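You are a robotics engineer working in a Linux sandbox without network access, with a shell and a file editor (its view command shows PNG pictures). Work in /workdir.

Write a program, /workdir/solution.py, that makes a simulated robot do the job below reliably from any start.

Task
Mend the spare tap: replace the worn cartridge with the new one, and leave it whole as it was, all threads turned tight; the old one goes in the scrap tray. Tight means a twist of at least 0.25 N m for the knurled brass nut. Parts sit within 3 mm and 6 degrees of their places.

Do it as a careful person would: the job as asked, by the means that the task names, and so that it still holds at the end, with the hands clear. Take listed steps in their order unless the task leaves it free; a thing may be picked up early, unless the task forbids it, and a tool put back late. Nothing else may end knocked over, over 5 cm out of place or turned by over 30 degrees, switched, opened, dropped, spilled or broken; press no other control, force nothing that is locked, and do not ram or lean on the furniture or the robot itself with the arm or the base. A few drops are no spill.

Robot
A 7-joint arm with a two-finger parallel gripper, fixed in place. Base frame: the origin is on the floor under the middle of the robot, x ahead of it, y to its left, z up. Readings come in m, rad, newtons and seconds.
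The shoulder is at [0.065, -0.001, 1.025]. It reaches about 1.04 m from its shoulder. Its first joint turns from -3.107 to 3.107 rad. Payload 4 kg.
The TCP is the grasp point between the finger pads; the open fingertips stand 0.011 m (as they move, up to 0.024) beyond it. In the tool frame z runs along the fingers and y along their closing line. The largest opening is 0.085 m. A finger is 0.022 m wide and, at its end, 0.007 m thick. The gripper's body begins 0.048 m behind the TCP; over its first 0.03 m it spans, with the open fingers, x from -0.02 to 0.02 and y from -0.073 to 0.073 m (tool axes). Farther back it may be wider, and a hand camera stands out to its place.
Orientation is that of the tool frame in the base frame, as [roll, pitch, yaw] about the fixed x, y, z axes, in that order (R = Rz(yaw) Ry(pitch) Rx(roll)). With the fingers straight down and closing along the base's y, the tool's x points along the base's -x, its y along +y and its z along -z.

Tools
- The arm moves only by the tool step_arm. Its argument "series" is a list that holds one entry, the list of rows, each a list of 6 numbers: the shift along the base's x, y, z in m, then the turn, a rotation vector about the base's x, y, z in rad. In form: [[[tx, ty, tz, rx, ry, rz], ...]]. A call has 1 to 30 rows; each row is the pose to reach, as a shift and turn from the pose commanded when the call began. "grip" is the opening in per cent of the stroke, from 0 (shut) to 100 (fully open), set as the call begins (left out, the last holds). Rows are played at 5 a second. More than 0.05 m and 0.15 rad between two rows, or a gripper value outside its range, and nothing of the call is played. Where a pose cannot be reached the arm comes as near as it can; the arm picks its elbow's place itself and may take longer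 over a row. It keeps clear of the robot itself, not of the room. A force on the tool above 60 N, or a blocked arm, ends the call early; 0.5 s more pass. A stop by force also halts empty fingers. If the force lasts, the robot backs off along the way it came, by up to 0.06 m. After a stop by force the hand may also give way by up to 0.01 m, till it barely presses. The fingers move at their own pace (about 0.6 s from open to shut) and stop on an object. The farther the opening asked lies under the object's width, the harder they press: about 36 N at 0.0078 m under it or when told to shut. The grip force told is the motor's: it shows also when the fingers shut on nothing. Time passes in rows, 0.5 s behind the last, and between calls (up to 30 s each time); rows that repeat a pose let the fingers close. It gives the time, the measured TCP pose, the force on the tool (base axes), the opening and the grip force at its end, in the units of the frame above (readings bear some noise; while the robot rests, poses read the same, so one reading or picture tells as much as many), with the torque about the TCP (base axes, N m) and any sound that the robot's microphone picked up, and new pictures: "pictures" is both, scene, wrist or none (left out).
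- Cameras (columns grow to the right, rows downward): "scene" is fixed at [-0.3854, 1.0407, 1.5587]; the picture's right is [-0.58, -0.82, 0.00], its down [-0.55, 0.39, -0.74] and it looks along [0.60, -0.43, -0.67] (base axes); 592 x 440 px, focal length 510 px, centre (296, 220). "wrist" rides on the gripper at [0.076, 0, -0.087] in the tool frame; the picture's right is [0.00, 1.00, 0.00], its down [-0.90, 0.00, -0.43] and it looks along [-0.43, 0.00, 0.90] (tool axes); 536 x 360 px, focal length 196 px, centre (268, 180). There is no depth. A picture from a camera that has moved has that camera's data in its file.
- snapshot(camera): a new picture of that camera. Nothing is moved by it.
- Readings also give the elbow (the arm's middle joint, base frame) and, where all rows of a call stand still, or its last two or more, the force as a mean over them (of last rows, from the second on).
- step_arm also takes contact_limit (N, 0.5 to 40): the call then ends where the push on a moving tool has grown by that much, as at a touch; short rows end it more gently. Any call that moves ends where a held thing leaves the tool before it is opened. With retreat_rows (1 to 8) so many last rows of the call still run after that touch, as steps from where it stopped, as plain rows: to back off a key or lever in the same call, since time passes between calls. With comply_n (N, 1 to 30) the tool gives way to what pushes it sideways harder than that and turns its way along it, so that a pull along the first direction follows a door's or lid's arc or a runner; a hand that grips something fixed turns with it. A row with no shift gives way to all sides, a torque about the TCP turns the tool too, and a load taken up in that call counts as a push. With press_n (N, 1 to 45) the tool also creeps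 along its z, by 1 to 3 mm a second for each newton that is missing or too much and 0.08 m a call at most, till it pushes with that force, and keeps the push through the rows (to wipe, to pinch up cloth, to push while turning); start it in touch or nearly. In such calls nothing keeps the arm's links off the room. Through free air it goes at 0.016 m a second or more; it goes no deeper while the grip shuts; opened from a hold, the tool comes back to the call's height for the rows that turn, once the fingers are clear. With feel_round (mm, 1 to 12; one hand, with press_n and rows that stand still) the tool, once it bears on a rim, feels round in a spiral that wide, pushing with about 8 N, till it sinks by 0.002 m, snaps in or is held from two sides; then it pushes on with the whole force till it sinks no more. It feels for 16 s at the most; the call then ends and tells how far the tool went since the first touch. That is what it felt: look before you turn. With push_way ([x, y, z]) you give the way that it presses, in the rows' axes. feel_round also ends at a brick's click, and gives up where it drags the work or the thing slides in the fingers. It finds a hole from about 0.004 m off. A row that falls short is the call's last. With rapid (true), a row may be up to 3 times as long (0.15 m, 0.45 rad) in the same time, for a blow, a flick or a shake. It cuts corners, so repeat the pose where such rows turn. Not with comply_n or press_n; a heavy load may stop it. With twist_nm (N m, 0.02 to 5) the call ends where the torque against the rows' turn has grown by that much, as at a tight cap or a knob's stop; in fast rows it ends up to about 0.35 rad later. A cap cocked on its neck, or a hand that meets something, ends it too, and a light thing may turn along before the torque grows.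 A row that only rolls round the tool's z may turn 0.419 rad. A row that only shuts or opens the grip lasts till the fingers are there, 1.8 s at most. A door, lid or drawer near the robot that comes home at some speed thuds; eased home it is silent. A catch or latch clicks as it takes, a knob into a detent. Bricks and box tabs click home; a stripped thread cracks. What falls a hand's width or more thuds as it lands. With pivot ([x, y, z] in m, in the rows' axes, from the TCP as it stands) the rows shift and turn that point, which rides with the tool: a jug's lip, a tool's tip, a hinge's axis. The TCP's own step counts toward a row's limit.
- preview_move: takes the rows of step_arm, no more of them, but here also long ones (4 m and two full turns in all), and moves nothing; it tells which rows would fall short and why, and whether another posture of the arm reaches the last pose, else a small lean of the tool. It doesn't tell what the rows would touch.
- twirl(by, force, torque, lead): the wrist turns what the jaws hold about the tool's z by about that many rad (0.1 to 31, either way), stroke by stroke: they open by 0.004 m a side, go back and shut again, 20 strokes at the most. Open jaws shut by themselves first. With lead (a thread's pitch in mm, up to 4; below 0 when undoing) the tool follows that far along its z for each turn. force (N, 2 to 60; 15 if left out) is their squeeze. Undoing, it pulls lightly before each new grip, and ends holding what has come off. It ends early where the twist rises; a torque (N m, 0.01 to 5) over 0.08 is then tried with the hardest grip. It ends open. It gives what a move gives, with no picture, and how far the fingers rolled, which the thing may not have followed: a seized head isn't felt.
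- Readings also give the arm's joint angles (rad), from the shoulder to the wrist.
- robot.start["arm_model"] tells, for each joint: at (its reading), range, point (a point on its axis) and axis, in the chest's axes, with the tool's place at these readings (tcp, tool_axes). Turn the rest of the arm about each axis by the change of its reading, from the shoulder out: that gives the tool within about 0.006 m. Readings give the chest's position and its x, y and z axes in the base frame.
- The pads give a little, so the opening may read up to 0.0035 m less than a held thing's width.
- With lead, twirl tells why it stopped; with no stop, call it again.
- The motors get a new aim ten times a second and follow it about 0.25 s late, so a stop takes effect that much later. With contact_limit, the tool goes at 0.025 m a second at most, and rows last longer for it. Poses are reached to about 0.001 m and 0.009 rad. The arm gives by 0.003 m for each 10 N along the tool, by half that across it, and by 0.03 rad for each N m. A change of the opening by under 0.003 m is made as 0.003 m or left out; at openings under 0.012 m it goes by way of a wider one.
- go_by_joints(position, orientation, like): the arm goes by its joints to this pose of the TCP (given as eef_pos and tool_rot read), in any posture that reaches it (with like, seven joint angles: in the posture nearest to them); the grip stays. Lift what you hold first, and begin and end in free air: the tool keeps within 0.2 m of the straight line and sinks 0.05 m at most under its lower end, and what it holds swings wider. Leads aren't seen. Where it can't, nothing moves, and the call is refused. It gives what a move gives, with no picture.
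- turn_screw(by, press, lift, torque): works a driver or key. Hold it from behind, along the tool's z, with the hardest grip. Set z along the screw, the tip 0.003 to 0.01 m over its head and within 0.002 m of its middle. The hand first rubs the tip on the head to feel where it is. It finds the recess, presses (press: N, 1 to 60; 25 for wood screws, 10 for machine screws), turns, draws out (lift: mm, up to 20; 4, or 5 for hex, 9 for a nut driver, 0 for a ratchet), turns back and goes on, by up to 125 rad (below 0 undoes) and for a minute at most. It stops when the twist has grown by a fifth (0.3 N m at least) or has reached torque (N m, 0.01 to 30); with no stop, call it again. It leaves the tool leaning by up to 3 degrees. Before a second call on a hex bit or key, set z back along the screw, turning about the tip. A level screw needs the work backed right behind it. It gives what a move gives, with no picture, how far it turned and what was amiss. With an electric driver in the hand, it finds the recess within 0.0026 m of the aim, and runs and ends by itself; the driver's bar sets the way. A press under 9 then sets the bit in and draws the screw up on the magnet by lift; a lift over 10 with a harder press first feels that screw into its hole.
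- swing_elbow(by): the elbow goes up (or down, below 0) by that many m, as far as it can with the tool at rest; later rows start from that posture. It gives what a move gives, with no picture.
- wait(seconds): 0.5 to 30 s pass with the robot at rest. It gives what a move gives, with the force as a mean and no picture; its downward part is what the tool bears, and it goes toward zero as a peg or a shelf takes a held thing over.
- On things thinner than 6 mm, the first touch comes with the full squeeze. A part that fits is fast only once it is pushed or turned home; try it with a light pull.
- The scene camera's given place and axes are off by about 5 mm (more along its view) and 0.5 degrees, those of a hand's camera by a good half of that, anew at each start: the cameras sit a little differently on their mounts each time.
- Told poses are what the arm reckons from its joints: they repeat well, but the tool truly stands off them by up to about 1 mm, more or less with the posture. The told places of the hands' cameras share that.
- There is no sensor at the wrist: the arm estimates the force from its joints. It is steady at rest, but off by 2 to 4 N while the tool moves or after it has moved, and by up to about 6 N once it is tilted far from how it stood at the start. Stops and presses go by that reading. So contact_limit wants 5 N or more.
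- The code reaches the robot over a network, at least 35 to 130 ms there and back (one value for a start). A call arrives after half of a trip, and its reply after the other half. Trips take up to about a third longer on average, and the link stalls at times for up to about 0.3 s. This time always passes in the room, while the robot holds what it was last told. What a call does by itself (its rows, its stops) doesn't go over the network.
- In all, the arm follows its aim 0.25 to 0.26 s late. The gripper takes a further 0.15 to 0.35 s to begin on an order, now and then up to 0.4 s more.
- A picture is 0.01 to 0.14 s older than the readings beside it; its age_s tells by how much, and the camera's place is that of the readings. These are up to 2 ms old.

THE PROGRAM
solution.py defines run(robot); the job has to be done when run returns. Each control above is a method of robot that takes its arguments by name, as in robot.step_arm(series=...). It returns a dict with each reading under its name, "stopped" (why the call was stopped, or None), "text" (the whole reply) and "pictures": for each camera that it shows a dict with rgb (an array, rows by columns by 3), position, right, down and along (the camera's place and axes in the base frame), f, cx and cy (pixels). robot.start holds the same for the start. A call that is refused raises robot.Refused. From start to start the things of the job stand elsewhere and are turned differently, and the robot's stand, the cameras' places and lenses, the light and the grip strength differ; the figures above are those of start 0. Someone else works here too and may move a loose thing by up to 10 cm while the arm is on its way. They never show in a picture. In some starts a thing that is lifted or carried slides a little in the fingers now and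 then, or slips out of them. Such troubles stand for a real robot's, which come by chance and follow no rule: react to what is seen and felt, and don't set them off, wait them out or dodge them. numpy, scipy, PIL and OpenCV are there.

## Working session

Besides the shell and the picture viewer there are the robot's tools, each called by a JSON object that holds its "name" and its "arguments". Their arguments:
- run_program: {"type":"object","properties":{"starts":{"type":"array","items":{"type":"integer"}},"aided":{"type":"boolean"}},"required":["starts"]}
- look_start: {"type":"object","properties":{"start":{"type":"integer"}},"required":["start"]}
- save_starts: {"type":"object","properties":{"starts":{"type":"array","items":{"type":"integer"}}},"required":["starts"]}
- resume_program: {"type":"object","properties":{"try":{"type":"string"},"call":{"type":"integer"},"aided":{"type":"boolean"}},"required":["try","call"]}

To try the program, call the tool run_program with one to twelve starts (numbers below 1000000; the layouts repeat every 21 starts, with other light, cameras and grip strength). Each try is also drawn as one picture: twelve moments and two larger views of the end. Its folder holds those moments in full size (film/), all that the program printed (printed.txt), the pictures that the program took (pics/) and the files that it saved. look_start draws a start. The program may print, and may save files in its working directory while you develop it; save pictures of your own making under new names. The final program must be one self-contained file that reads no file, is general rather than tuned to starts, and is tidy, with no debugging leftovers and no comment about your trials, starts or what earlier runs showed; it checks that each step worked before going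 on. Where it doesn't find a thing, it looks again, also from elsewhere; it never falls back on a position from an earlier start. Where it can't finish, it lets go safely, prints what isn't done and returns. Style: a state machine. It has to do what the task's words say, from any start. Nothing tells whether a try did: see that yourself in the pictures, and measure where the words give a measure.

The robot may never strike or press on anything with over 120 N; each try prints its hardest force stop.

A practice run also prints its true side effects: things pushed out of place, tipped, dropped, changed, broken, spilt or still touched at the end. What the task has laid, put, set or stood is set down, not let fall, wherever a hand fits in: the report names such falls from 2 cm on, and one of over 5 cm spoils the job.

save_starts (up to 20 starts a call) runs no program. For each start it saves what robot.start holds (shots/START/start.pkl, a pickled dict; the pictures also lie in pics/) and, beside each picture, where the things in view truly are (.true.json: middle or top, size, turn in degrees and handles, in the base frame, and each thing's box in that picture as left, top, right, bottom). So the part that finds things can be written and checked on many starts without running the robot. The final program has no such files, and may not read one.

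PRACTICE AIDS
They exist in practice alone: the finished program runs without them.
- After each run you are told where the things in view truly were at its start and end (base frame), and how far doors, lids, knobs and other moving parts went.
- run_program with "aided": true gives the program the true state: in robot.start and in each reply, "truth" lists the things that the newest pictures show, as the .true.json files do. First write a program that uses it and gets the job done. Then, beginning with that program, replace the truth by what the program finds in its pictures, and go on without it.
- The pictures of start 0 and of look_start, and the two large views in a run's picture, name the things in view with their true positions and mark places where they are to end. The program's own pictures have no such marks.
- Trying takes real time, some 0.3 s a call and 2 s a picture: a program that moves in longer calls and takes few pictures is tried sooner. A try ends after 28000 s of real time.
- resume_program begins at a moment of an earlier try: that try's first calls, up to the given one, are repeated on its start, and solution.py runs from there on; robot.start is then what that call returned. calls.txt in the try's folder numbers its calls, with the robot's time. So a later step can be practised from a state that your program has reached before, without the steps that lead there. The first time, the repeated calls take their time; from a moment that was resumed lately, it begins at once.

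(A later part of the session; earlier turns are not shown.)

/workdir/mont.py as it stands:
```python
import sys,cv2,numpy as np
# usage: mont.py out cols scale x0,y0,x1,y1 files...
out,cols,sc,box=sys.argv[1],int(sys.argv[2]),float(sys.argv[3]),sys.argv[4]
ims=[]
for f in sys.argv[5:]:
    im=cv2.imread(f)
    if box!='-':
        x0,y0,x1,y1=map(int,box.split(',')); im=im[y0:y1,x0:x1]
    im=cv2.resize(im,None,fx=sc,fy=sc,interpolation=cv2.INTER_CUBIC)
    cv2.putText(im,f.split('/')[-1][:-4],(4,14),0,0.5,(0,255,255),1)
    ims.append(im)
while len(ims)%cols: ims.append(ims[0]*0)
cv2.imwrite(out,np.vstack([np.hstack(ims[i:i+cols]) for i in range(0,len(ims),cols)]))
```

{"name": "run_program", "arguments": {"starts": [196,197,198,199,200,201,202,203,204,205,206,207]}}

```text
start 196: the program ran to its end; ended at 830 s after 459 calls; force stops 0; side effects: none; picture: runs/041_start196/film.png
truly, at the start (base frame, m): spare tap middle [0.368, 0.546, 0.806], turned -54.0 degrees; new cartridge middle [0.167, 0.726, 0.781], turned 139.0 degrees; chrome dome middle [0.399, 0.503, 0.879], turned -54.0 degrees; tap lever middle [0.381, 0.529, 0.918], turned -54.0 degrees; scrap top [0.642, 0.344, 0.744], turned -51.0 degrees
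truly, at the end (base frame, m): spare tap middle [0.369, 0.546, 0.806], turned -54.0 degrees; chrome dome middle [0.4, 0.503, 0.879], turned 5.0 degrees; tap lever middle [0.381, 0.529, 0.918], turned -54.0 degrees; worn cartridge middle [0.639, 0.341, 0.78], turned -149.0 degrees; scrap top [0.642, 0.344, 0.744], turned -51.0 degrees; scrap tray middle [0.642, 0.344, 0.755], turned -51.0 degrees
FIT: the new cartridge slipped out of the fingers
LOCATE: the dome is not where it was
The tap is mended.

start 197: the program ran to its end; ended at 607 s after 341 calls; force stops 0; side effects: none; picture: runs/041_start197/film.png
truly, at the start (base frame, m): spare tap middle [0.372, 0.363, 0.806], turned -81.0 degrees; new cartridge middle [0.131, 0.619, 0.781], turned 130.0 degrees; chrome dome middle [0.38, 0.311, 0.879], turned -81.0 degrees; tap lever middle [0.376, 0.343, 0.918], turned -81.0 degrees; scrap top [0.49, 0.136, 0.744], turned -44.0 degrees; spares insert middle [0.096, 0.632, 0.744], turned -51.0 degrees
truly, at the end (base frame, m): spare tap middle [0.372, 0.363, 0.806], turned -82.0 degrees; chrome dome middle [0.38, 0.31, 0.879], turned -82.0 degrees; tap lever middle [0.376, 0.342, 0.918], turned -82.0 degrees; worn cartridge middle [0.491, 0.136, 0.78], turned -162.0 degrees; scrap top [0.49, 0.136, 0.744], turned -44.0 degrees; scrap tray middle [0.49, 0.136, 0.755], turned -44.0 degrees
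The tap is mended.

start 198: the program ran to its end; ended at 628 s after 348 calls; force stops 0; side effects: none; picture: runs/041_start198/film.png
truly, at the start (base frame, m): spare tap middle [0.307, 0.377, 0.806], turned -28.0 degrees; new cartridge middle [0.009, 0.652, 0.781], turned 53.0 degrees; chrome dome middle [0.354, 0.352, 0.879], turned -28.0 degrees; tap lever middle [0.326, 0.367, 0.918], turned -28.0 degrees; scrap top [0.465, 0.2, 0.744], turned -48.0 degrees; spares insert middle [0.034, 0.652, 0.744], turned -37.0 degrees
truly, at the end (base frame, m): spare tap middle [0.308, 0.377, 0.806], turned -28.0 degrees; chrome dome middle [0.354, 0.351, 0.879], turned -29.0 degrees; tap lever middle [0.326, 0.367, 0.918], turned -29.0 degrees; worn cartridge middle [0.466, 0.2, 0.78], turned -127.0 degrees; scrap top [0.465, 0.2, 0.744], turned -48.0 degrees; scrap tray middle [0.465, 0.2, 0.755], turned -48.0 degrees
The tap is mended.

start 199: the program ran to its end; ended at 661 s after 373 calls; force stops 0; side effects: none; picture: runs/041_start199/film.png
truly, at the start (base frame, m): spare tap middle [0.492, 0.464, 0.806], turned -57.0 degrees; new cartridge middle [0.196, 0.788, 0.781], turned -151.0 degrees; chrome dome middle [0.521, 0.419, 0.879], turned -57.0 degrees; tap lever middle [0.504, 0.446, 0.918], turned -57.0 degrees; scrap top [0.697, 0.289, 0.744], turned -50.0 degrees
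truly, at the end (base frame, m): spare tap middle [0.492, 0.463, 0.806], turned -58.0 degrees; chrome dome middle [0.521, 0.418, 0.879], turned -55.0 degrees; tap lever middle [0.504, 0.446, 0.918], turned -59.0 degrees; worn cartridge middle [0.681, 0.28, 0.78], turned -130.0 degrees; scrap tray middle [0.697, 0.289, 0.755], turned -50.0 degrees
The tap is mended.

start 200: the program ran to its end; ended at 704 s after 388 calls; force stops 0; side effects: none; picture: runs/041_start200/film.png
truly, at the start (base frame, m): spare tap middle [0.206, 0.577, 0.806], turned 5.0 degrees; new cartridge middle [0.041, 0.757, 0.781], turned 171.0 degrees; chrome dome middle [0.259, 0.582, 0.879], turned 5.0 degrees; tap lever middle [0.227, 0.579, 0.918], turned 5.0 degrees; scrap top [0.496, 0.253, 0.744], turned -63.0 degrees; scrap tray middle [0.496, 0.253, 0.755], turned -63.0 degrees
truly, at the end (base frame, m): spare tap middle [0.206, 0.577, 0.806], turned 5.0 degrees; chrome dome middle [0.259, 0.581, 0.879], turned -13.0 degrees; tap lever middle [0.227, 0.579, 0.918], turned 5.0 degrees; worn cartridge middle [0.496, 0.254, 0.78], turned -111.0 degrees; scrap top [0.496, 0.253, 0.744], turned -63.0 degrees; scrap tray middle [0.496, 0.253, 0.755], turned -63.0 degrees
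The tap is mended.

start 201: the program ran to its end; ended at 1211 s after 664 calls; force stops 0; side effects: none; picture: runs/041_start201/film.png
truly, at the start (base frame, m): spare tap middle [0.437, 0.547, 0.806], turned -35.0 degrees; new cartridge middle [0.134, 0.804, 0.781], turned 52.0 degrees; chrome dome middle [0.481, 0.517, 0.879], turned -35.0 degrees; tap lever middle [0.455, 0.535, 0.918], turned -35.0 degrees; scrap top [0.543, 0.295, 0.744], turned -45.0 degrees
truly, at the end (base frame, m): spare tap middle [0.438, 0.547, 0.806], turned -35.0 degrees; chrome dome middle [0.481, 0.516, 0.879], turned -35.0 degrees; tap lever middle [0.454, 0.534, 0.918], turned -33.0 degrees; worn cartridge middle [0.544, 0.296, 0.78], turned -129.0 degrees; scrap top [0.543, 0.295, 0.744], turned -45.0 degrees; scrap tray middle [0.543, 0.295, 0.755], turned -45.0 degrees
TAKE_OFF: the washer slipped out of the fingers
FIT: the washer slipped out of the fingers
PICK_UP: the fingers missed the washer
PICK_UP: the fingers missed the washer
PICK_UP: the fingers missed the nut
The tap is mended.

start 202: the program ran to its end; ended at 646 s after 368 calls; force stops 0; side effects: none; picture: runs/041_start202/film.png
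truly, at the start (base frame, m): spare tap middle [0.281, 0.492, 0.806], turned -59.0 degrees; new cartridge middle [0.04, 0.766, 0.781], turned -41.0 degrees; chrome dome middle [0.309, 0.446, 0.879], turned -59.0 degrees; tap lever middle [0.292, 0.474, 0.918], turned -59.0 degrees; scrap top [0.528, 0.297, 0.744], turned -37.0 degrees
truly, at the end (base frame, m): spare tap middle [0.281, 0.492, 0.806], turned -59.0 degrees; chrome dome middle [0.309, 0.446, 0.879], turned -59.0 degrees; tap lever middle [0.292, 0.474, 0.918], turned -59.0 degrees; worn cartridge middle [0.528, 0.297, 0.78], turned -147.0 degrees; scrap top [0.528, 0.297, 0.744], turned -37.0 degrees; scrap tray middle [0.528, 0.297, 0.755], turned -37.0 degrees
The tap is mended.

start 203: the program ran to its end; ended at 655 s after 366 calls; force stops 0; side effects: none; picture: runs/041_start203/film.png
truly, at the start (base frame, m): spare tap middle [0.466, 0.505, 0.806], turned -80.0 degrees; new cartridge middle [0.179, 0.727, 0.781], turned -61.0 degrees; chrome dome middle [0.476, 0.452, 0.879], turned -80.0 degrees; tap lever middle [0.47, 0.484, 0.918], turned -80.0 degrees; scrap top [0.593, 0.241, 0.744], turned -45.0 degrees; scrap tray middle [0.593, 0.241, 0.755], turned -45.0 degrees
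truly, at the end (base frame, m): spare tap middle [0.466, 0.505, 0.806], turned -80.0 degrees; chrome dome middle [0.475, 0.452, 0.879], turned -71.0 degrees; tap lever middle [0.47, 0.484, 0.918], turned -81.0 degrees; worn cartridge middle [0.594, 0.241, 0.78], turned -155.0 degrees; scrap top [0.593, 0.241, 0.744], turned -45.0 degrees; scrap tray middle [0.593, 0.241, 0.755], turned -45.0 degrees
The tap is mended.

start 204: the program ran to its end; ended at 694 s after 373 calls; force stops 0; side effects: none; picture: runs/041_start204/film.png
truly, at the start (base frame, m): spare tap middle [0.324, 0.534, 0.806], turned -4.0 degrees; new cartridge middle [0.04, 0.804, 0.781], turned 33.0 degrees; chrome dome middle [0.377, 0.531, 0.879], turned -4.0 degrees; tap lever middle [0.345, 0.533, 0.918], turned -4.0 degrees; scrap top [0.493, 0.351, 0.744], turned -64.0 degrees
truly, at the end (base frame, m): spare tap middle [0.324, 0.534, 0.806], turned -4.0 degrees; chrome dome middle [0.377, 0.53, 0.879], turned -3.0 degrees; tap lever middle [0.345, 0.533, 0.918], turned -4.0 degrees; worn cartridge middle [0.495, 0.351, 0.78], turned -103.0 degrees; scrap top [0.493, 0.351, 0.744], turned -64.0 degrees; scrap tray middle [0.493, 0.351, 0.755], turned -64.0 degrees
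The tap is mended.

start 205: the program ran to its end; ended at 665 s after 369 calls; force stops 0; side effects: none; picture: runs/041_start205/film.png
truly, at the start (base frame, m): spare tap middle [0.175, 0.517, 0.806], turned -74.0 degrees; new cartridge middle [0.017, 0.815, 0.781], turned -74.0 degrees; chrome dome middle [0.19, 0.465, 0.879], turned -74.0 degrees; tap lever middle [0.181, 0.496, 0.918], turned -74.0 degrees; scrap top [0.385, 0.359, 0.744], turned -36.0 degrees; scrap tray middle [0.385, 0.359, 0.755], turned -36.0 degrees
truly, at the end (base frame, m): spare tap middle [0.175, 0.516, 0.806], turned -73.0 degrees; chrome dome middle [0.19, 0.465, 0.879], turned -80.0 degrees; tap lever middle [0.181, 0.496, 0.918], turned -74.0 degrees; worn cartridge middle [0.386, 0.36, 0.78], turned -131.0 degrees; scrap tray middle [0.385, 0.359, 0.755], turned -36.0 degrees
The tap is mended.

start 206: the program ran to its end; ended at 632 s after 367 calls; force stops 0; side effects: none; picture: runs/041_start206/film.png
truly, at the start (base frame, m): spare tap middle [0.353, 0.57, 0.806], turned -83.0 degrees; new cartridge middle [0.167, 0.865, 0.781], turned -120.0 degrees; chrome dome middle [0.36, 0.517, 0.879], turned -83.0 degrees; tap lever middle [0.356, 0.549, 0.918], turned -83.0 degrees; scrap top [0.645, 0.311, 0.744], turned -38.0 degrees
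truly, at the end (base frame, m): spare tap middle [0.353, 0.57, 0.806], turned -83.0 degrees; chrome dome middle [0.36, 0.517, 0.879], turned -46.0 degrees; tap lever middle [0.355, 0.549, 0.918], turned -82.0 degrees; worn cartridge middle [0.647, 0.312, 0.78], turned -152.0 degrees; scrap top [0.645, 0.311, 0.744], turned -38.0 degrees; scrap tray middle [0.645, 0.311, 0.755], turned -38.0 degrees
The tap is mended.

start 207: the program ran to its end; ended at 824 s after 437 calls; force stops 0; side effects: none; picture: runs/041_start207/film.png
truly, at the start (base frame, m): spare tap middle [0.231, 0.613, 0.806], turned -8.0 degrees; new cartridge middle [0.073, 0.815, 0.781], turned -130.0 degrees; chrome dome middle [0.284, 0.606, 0.879], turned -8.0 degrees; tap lever middle [0.252, 0.611, 0.918], turned -8.0 degrees; scrap top [0.448, 0.338, 0.744], turned -42.0 degrees
truly, at the end (base frame, m): spare tap middle [0.231, 0.613, 0.806], turned -8.0 degrees; chrome dome middle [0.284, 0.606, 0.879], turned -8.0 degrees; tap lever middle [0.252, 0.611, 0.918], turned -8.0 degrees; worn cartridge middle [0.449, 0.337, 0.78], turned -111.0 degrees; scrap top [0.448, 0.338, 0.744], turned -42.0 degrees; scrap tray middle [0.448, 0.338, 0.755], turned -42.0 degrees
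PICK_UP: the new cartridge slipped out of the fingers
The tap is mended.
```

```bash
cd /workdir; grep -n twirl runs/041_start201/calls.txt | tr '\n' ';'; ls runs/041_start201/pics/*wrist.png | tail -46 | head -42 > tmp/fl; python3 mont.py tmp/o.png 7 0.72 118,20,418,300 $(cat tmp/fl)
```

```text
588:588 1086.3 s twirl;592:592 1102.1 s twirl;
```

View /workdir/tmp/o.png

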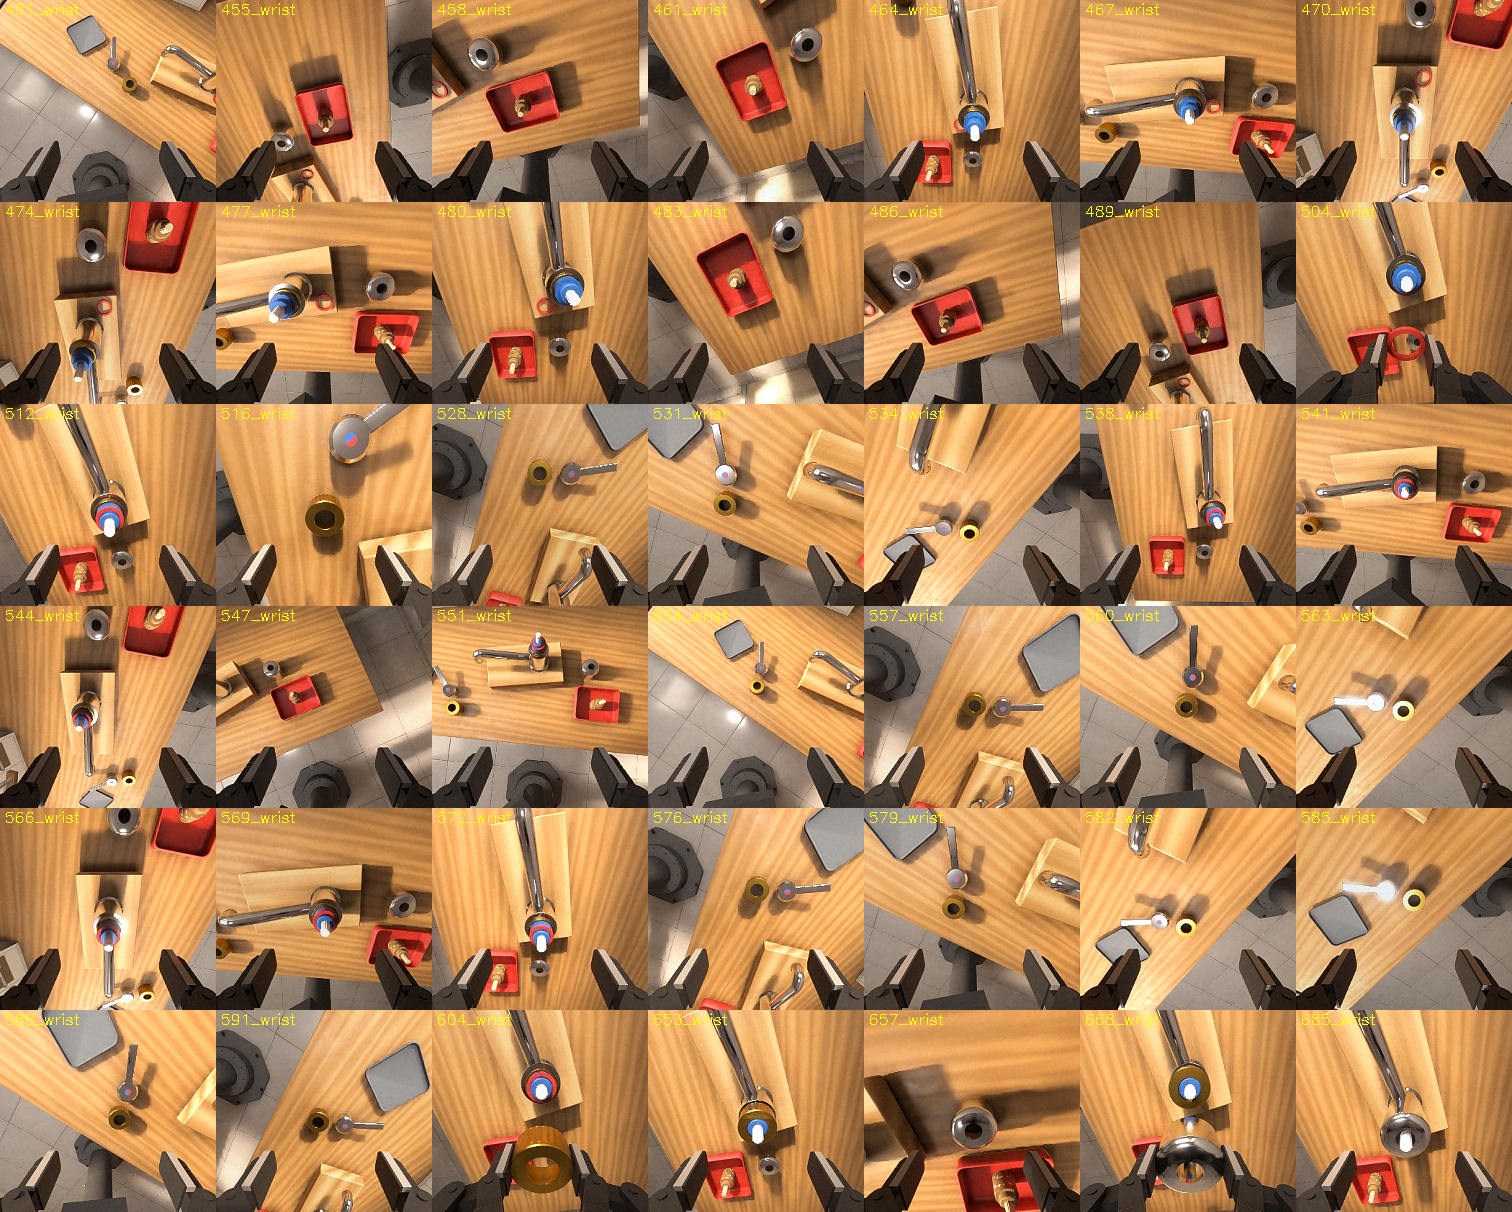

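{"name": "run_program", "arguments": {"starts": [208,209,210,211,212,213,214,215,216,217,218,219]}}

```text
start 208: the program ran to its end; ended at 706 s after 383 calls; force stops 0; side effects: none; picture: runs/042_start208/film.png
truly, at the start (base frame, m): spare tap middle [0.381, 0.567, 0.806], turned -5.0 degrees; new cartridge middle [0.193, 0.731, 0.781], turned -88.0 degrees; chrome dome middle [0.434, 0.562, 0.879], turned -5.0 degrees; tap lever middle [0.402, 0.565, 0.918], turned -5.0 degrees; scrap top [0.583, 0.284, 0.744], turned -35.0 degrees; spares insert middle [0.16, 0.727, 0.744], turned -63.0 degrees
truly, at the end (base frame, m): spare tap middle [0.381, 0.567, 0.806], turned -5.0 degrees; chrome dome middle [0.434, 0.562, 0.879], turned 6.0 degrees; tap lever middle [0.402, 0.565, 0.918], turned -5.0 degrees; worn cartridge middle [0.584, 0.283, 0.78], turned -107.0 degrees; scrap top [0.583, 0.284, 0.744], turned -35.0 degrees; scrap tray middle [0.583, 0.284, 0.755], turned -35.0 degrees
The tap is mended.

start 209: the program ran to its end; ended at 612 s after 353 calls; force stops 0; side effects: none; picture: runs/042_start209/film.png
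truly, at the start (base frame, m): spare tap middle [0.315, 0.466, 0.806], turned -64.0 degrees; new cartridge middle [-0.038, 0.659, 0.781], turned 102.0 degrees; chrome dome middle [0.338, 0.418, 0.879], turned -64.0 degrees; tap lever middle [0.325, 0.447, 0.918], turned -64.0 degrees; scrap top [0.453, 0.18, 0.744], turned -30.0 degrees; scrap tray middle [0.453, 0.18, 0.755], turned -30.0 degrees
truly, at the end (base frame, m): spare tap middle [0.316, 0.465, 0.806], turned -64.0 degrees; chrome dome middle [0.339, 0.417, 0.879], turned -71.0 degrees; tap lever middle [0.325, 0.446, 0.918], turned -65.0 degrees; worn cartridge middle [0.454, 0.179, 0.78], turned -136.0 degrees; scrap top [0.453, 0.18, 0.744], turned -30.0 degrees; scrap tray middle [0.453, 0.18, 0.755], turned -30.0 degrees
The tap is mended.

start 210: the program ran to its end; ended at 635 s after 366 calls; force stops 0; side effects: none; picture: runs/042_start210/film.png
truly, at the start (base frame, m): spare tap middle [0.288, 0.573, 0.806], turned -65.0 degrees; new cartridge middle [0.061, 0.843, 0.781], turned -40.0 degrees; chrome dome middle [0.31, 0.524, 0.879], turned -65.0 degrees; tap lever middle [0.297, 0.553, 0.918], turned -65.0 degrees; scrap top [0.495, 0.389, 0.744], turned -66.0 degrees; scrap tray middle [0.495, 0.389, 0.755], turned -66.0 degrees
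truly, at the end (base frame, m): spare tap middle [0.288, 0.573, 0.806], turned -65.0 degrees; chrome dome middle [0.311, 0.524, 0.879], turned -64.0 degrees; tap lever middle [0.297, 0.553, 0.918], turned -65.0 degrees; worn cartridge middle [0.5, 0.388, 0.78], turned -138.0 degrees; scrap top [0.495, 0.389, 0.744], turned -66.0 degrees; scrap tray middle [0.495, 0.389, 0.755], turned -66.0 degrees
The tap is mended.

start 211: the program ran to its end; ended at 629 s after 348 calls; force stops 0; side effects: none; picture: runs/042_start211/film.png
truly, at the start (base frame, m): spare tap middle [0.286, 0.541, 0.806], turned -15.0 degrees; new cartridge middle [0.058, 0.686, 0.781], turned 54.0 degrees; chrome dome middle [0.338, 0.528, 0.879], turned -15.0 degrees; tap lever middle [0.307, 0.536, 0.918], turned -15.0 degrees; scrap top [0.499, 0.261, 0.744], turned -46.0 degrees; scrap tray middle [0.499, 0.261, 0.755], turned -46.0 degrees
truly, at the end (base frame, m): spare tap middle [0.286, 0.541, 0.806], turned -15.0 degrees; chrome dome middle [0.338, 0.528, 0.879], turned -9.0 degrees; tap lever middle [0.307, 0.536, 0.918], turned -15.0 degrees; worn cartridge middle [0.501, 0.262, 0.78], turned -120.0 degrees; scrap top [0.499, 0.261, 0.744], turned -46.0 degrees; scrap tray middle [0.499, 0.261, 0.755], turned -46.0 degrees
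The tap is mended.

start 212: the program ran to its end; ended at 663 s after 368 calls; force stops 0; side effects: none; picture: runs/042_start212/film.png
truly, at the start (base frame, m): spare tap middle [0.199, 0.471, 0.806], turned 13.0 degrees; new cartridge middle [0.063, 0.63, 0.781], turned -13.0 degrees; chrome dome middle [0.25, 0.483, 0.879], turned 13.0 degrees; tap lever middle [0.219, 0.476, 0.918], turned 13.0 degrees; scrap top [0.479, 0.162, 0.744], turned -70.0 degrees
truly, at the end (base frame, m): spare tap middle [0.199, 0.471, 0.806], turned 13.0 degrees; chrome dome middle [0.251, 0.483, 0.879], turned 17.0 degrees; tap lever middle [0.219, 0.477, 0.918], turned 12.0 degrees; worn cartridge middle [0.48, 0.161, 0.78], turned -109.0 degrees; scrap top [0.479, 0.162, 0.744], turned -70.0 degrees; scrap tray middle [0.479, 0.162, 0.755], turned -70.0 degrees
FIT: the new cartridge stays 5 mm above its seat
The tap is mended.

start 213: the program ran to its end; ended at 1002 s after 511 calls; force stops 0; side effects: none; picture: runs/042_start213/film.png
truly, at the start (base frame, m): spare tap middle [0.345, 0.534, 0.806], turned -58.0 degrees; new cartridge middle [0.12, 0.813, 0.781], turned 163.0 degrees; chrome dome middle [0.373, 0.488, 0.879], turned -58.0 degrees; tap lever middle [0.356, 0.516, 0.918], turned -58.0 degrees; scrap top [0.563, 0.352, 0.744], turned -34.0 degrees
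truly, at the end (base frame, m): spare tap middle [0.345, 0.533, 0.806], turned -58.0 degrees; chrome dome middle [0.373, 0.488, 0.879], turned -58.0 degrees; tap lever middle [0.357, 0.516, 0.918], turned -61.0 degrees; worn cartridge middle [0.565, 0.353, 0.78], turned -145.0 degrees; scrap top [0.563, 0.352, 0.744], turned -34.0 degrees; scrap tray middle [0.563, 0.352, 0.755], turned -34.0 degrees
PICK_UP: the lever slipped out of the fingers
PICK_UP: the lever slipped out of the fingers
The tap is mended.

start 214: the program ran to its end; ended at 719 s after 394 calls; force stops 0; side effects: none; picture: runs/042_start214/film.png
truly, at the start (base frame, m): spare tap middle [0.302, 0.501, 0.806], turned -23.0 degrees; new cartridge middle [-0.031, 0.716, 0.781], turned 135.0 degrees; chrome dome middle [0.351, 0.48, 0.879], turned -23.0 degrees; tap lever middle [0.321, 0.493, 0.918], turned -23.0 degrees; scrap top [0.403, 0.212, 0.744], turned -51.0 degrees; scrap tray middle [0.403, 0.212, 0.755], turned -51.0 degrees
truly, at the end (base frame, m): spare tap middle [0.302, 0.501, 0.806], turned -23.0 degrees; chrome dome middle [0.351, 0.48, 0.879], turned -21.0 degrees; tap lever middle [0.321, 0.493, 0.918], turned -23.0 degrees; worn cartridge middle [0.405, 0.211, 0.78], turned -116.0 degrees; scrap top [0.403, 0.212, 0.744], turned -51.0 degrees; scrap tray middle [0.403, 0.212, 0.755], turned -51.0 degrees
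PICK_UP: the washer slipped out of the fingers
The tap is mended.

start 215: the program ran to its end; ended at 755 s after 404 calls; force stops 0; side effects: none; picture: runs/042_start215/film.png
truly, at the start (base frame, m): spare tap middle [0.251, 0.44, 0.806], turned -46.0 degrees; new cartridge middle [-0.004, 0.725, 0.781], turned -22.0 degrees; chrome dome middle [0.288, 0.401, 0.879], turned -46.0 degrees; tap lever middle [0.266, 0.425, 0.918], turned -46.0 degrees; scrap top [0.443, 0.244, 0.744], turned -62.0 degrees; scrap tray middle [0.443, 0.244, 0.755], turned -62.0 degrees
truly, at the end (base frame, m): spare tap middle [0.25, 0.437, 0.806], turned -48.0 degrees; chrome dome middle [0.286, 0.398, 0.879], turned -43.0 degrees; tap lever middle [0.264, 0.422, 0.918], turned -47.0 degrees; worn cartridge middle [0.445, 0.244, 0.78], turned -147.0 degrees; scrap top [0.443, 0.244, 0.744], turned -62.0 degrees; scrap tray middle [0.443, 0.244, 0.755], turned -62.0 degrees
LOCATE: the nut is not where it was
The tap is mended.

start 216: the program ran to its end; ended at 676 s after 369 calls; force stops 0; side effects: none; picture: runs/042_start216/film.png
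truly, at the start (base frame, m): spare tap middle [0.37, 0.621, 0.806], turned -49.0 degrees; new cartridge middle [0.044, 0.736, 0.781], turned -43.0 degrees; chrome dome middle [0.404, 0.58, 0.879], turned -49.0 degrees; tap lever middle [0.383, 0.605, 0.918], turned -49.0 degrees; scrap top [0.458, 0.314, 0.744], turned -79.0 degrees; scrap tray middle [0.458, 0.314, 0.755], turned -79.0 degrees
truly, at the end (base frame, m): spare tap middle [0.37, 0.62, 0.806], turned -50.0 degrees; chrome dome middle [0.404, 0.58, 0.879], turned -50.0 degrees; tap lever middle [0.383, 0.604, 0.918], turned -50.0 degrees; worn cartridge middle [0.46, 0.315, 0.78], turned -142.0 degrees; scrap top [0.458, 0.314, 0.744], turned -79.0 degrees; scrap tray middle [0.458, 0.314, 0.755], turned -79.0 degrees
The tap is mended.

start 217: the program ran to its end; ended at 672 s after 371 calls; force stops 0; side effects: none; picture: runs/042_start217/film.png
truly, at the start (base frame, m): spare tap middle [0.368, 0.546, 0.806], turned -54.0 degrees; new cartridge middle [0.167, 0.726, 0.781], turned 139.0 degrees; chrome dome middle [0.399, 0.503, 0.879], turned -54.0 degrees; tap lever middle [0.381, 0.529, 0.918], turned -54.0 degrees; scrap top [0.642, 0.344, 0.744], turned -51.0 degrees
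truly, at the end (base frame, m): spare tap middle [0.368, 0.546, 0.806], turned -55.0 degrees; chrome dome middle [0.399, 0.503, 0.879], turned -48.0 degrees; tap lever middle [0.38, 0.529, 0.918], turned -54.0 degrees; worn cartridge middle [0.638, 0.34, 0.78], turned -149.0 degrees; scrap top [0.642, 0.344, 0.744], turned -51.0 degrees; scrap tray middle [0.642, 0.344, 0.755], turned -51.0 degrees
The tap is mended.

start 218: the program ran to its end; ended at 687 s after 380 calls; force stops 0; side effects: none; picture: runs/042_start218/film.png
truly, at the start (base frame, m): spare tap middle [0.372, 0.363, 0.806], turned -81.0 degrees; new cartridge middle [0.131, 0.619, 0.781], turned 130.0 degrees; chrome dome middle [0.38, 0.311, 0.879], turned -81.0 degrees; tap lever middle [0.376, 0.343, 0.918], turned -81.0 degrees; scrap top [0.49, 0.136, 0.744], turned -44.0 degrees; scrap tray middle [0.49, 0.136, 0.755], turned -44.0 degrees
truly, at the end (base frame, m): spare tap middle [0.372, 0.363, 0.806], turned -81.0 degrees; chrome dome middle [0.38, 0.311, 0.879], turned -81.0 degrees; tap lever middle [0.376, 0.342, 0.918], turned -82.0 degrees; worn cartridge middle [0.492, 0.135, 0.78], turned -162.0 degrees; scrap top [0.49, 0.136, 0.744], turned -44.0 degrees; scrap tray middle [0.49, 0.136, 0.755], turned -44.0 degrees
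PICK_UP: the fingers missed the washer
The tap is mended.

start 219: the program ran to its end; ended at 650 s after 350 calls; force stops 0; side effects: none; picture: runs/042_start219/film.png
truly, at the start (base frame, m): spare tap middle [0.307, 0.377, 0.806], turned -28.0 degrees; new cartridge middle [0.009, 0.652, 0.781], turned 53.0 degrees; chrome dome middle [0.354, 0.352, 0.879], turned -28.0 degrees; tap lever middle [0.326, 0.367, 0.918], turned -28.0 degrees; scrap top [0.465, 0.2, 0.744], turned -48.0 degrees; scrap tray middle [0.465, 0.2, 0.755], turned -48.0 degrees
truly, at the end (base frame, m): spare tap middle [0.308, 0.377, 0.806], turned -28.0 degrees; chrome dome middle [0.354, 0.352, 0.879], turned -26.0 degrees; tap lever middle [0.326, 0.367, 0.918], turned -29.0 degrees; worn cartridge middle [0.465, 0.199, 0.78], turned -126.0 degrees; scrap top [0.465, 0.2, 0.744], turned -48.0 degrees; scrap tray middle [0.465, 0.2, 0.755], turned -48.0 degrees
The tap is mended.
```

```bash
cd /workdir && cmp solution.py dev_v6g.py && echo same && python3 -m py_compile solution.py && echo compiles && wc -l solution.py && grep -nE "open\(|pickle|truth|np\.load|imread|imwrite" solution.py; ls -d runs/* 2>/dev/null | tail -5; ls | head -60
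```

```text
same
compiles
1725 solution.py
runs/042_start215
runs/042_start216
runs/042_start217
runs/042_start218
runs/042_start219
__pycache__
aided1.py
aided2.py
collect.py
dev.py
dev_v1.py
dev_v2.py
dev_v3.py
dev_v4.py
dev_v5.py
dev_v6a.py
dev_v6b.py
dev_v6c.py
dev_v6d.py
dev_v6e.py
dev_v6f.py
dev_v6g.py
drops.py
extra.py
lib0.py
mont.py
pics
pk.py
pl.sh
restore.py
runs
shim.py
shots
solution.py
start0
tmp
vis.py
```

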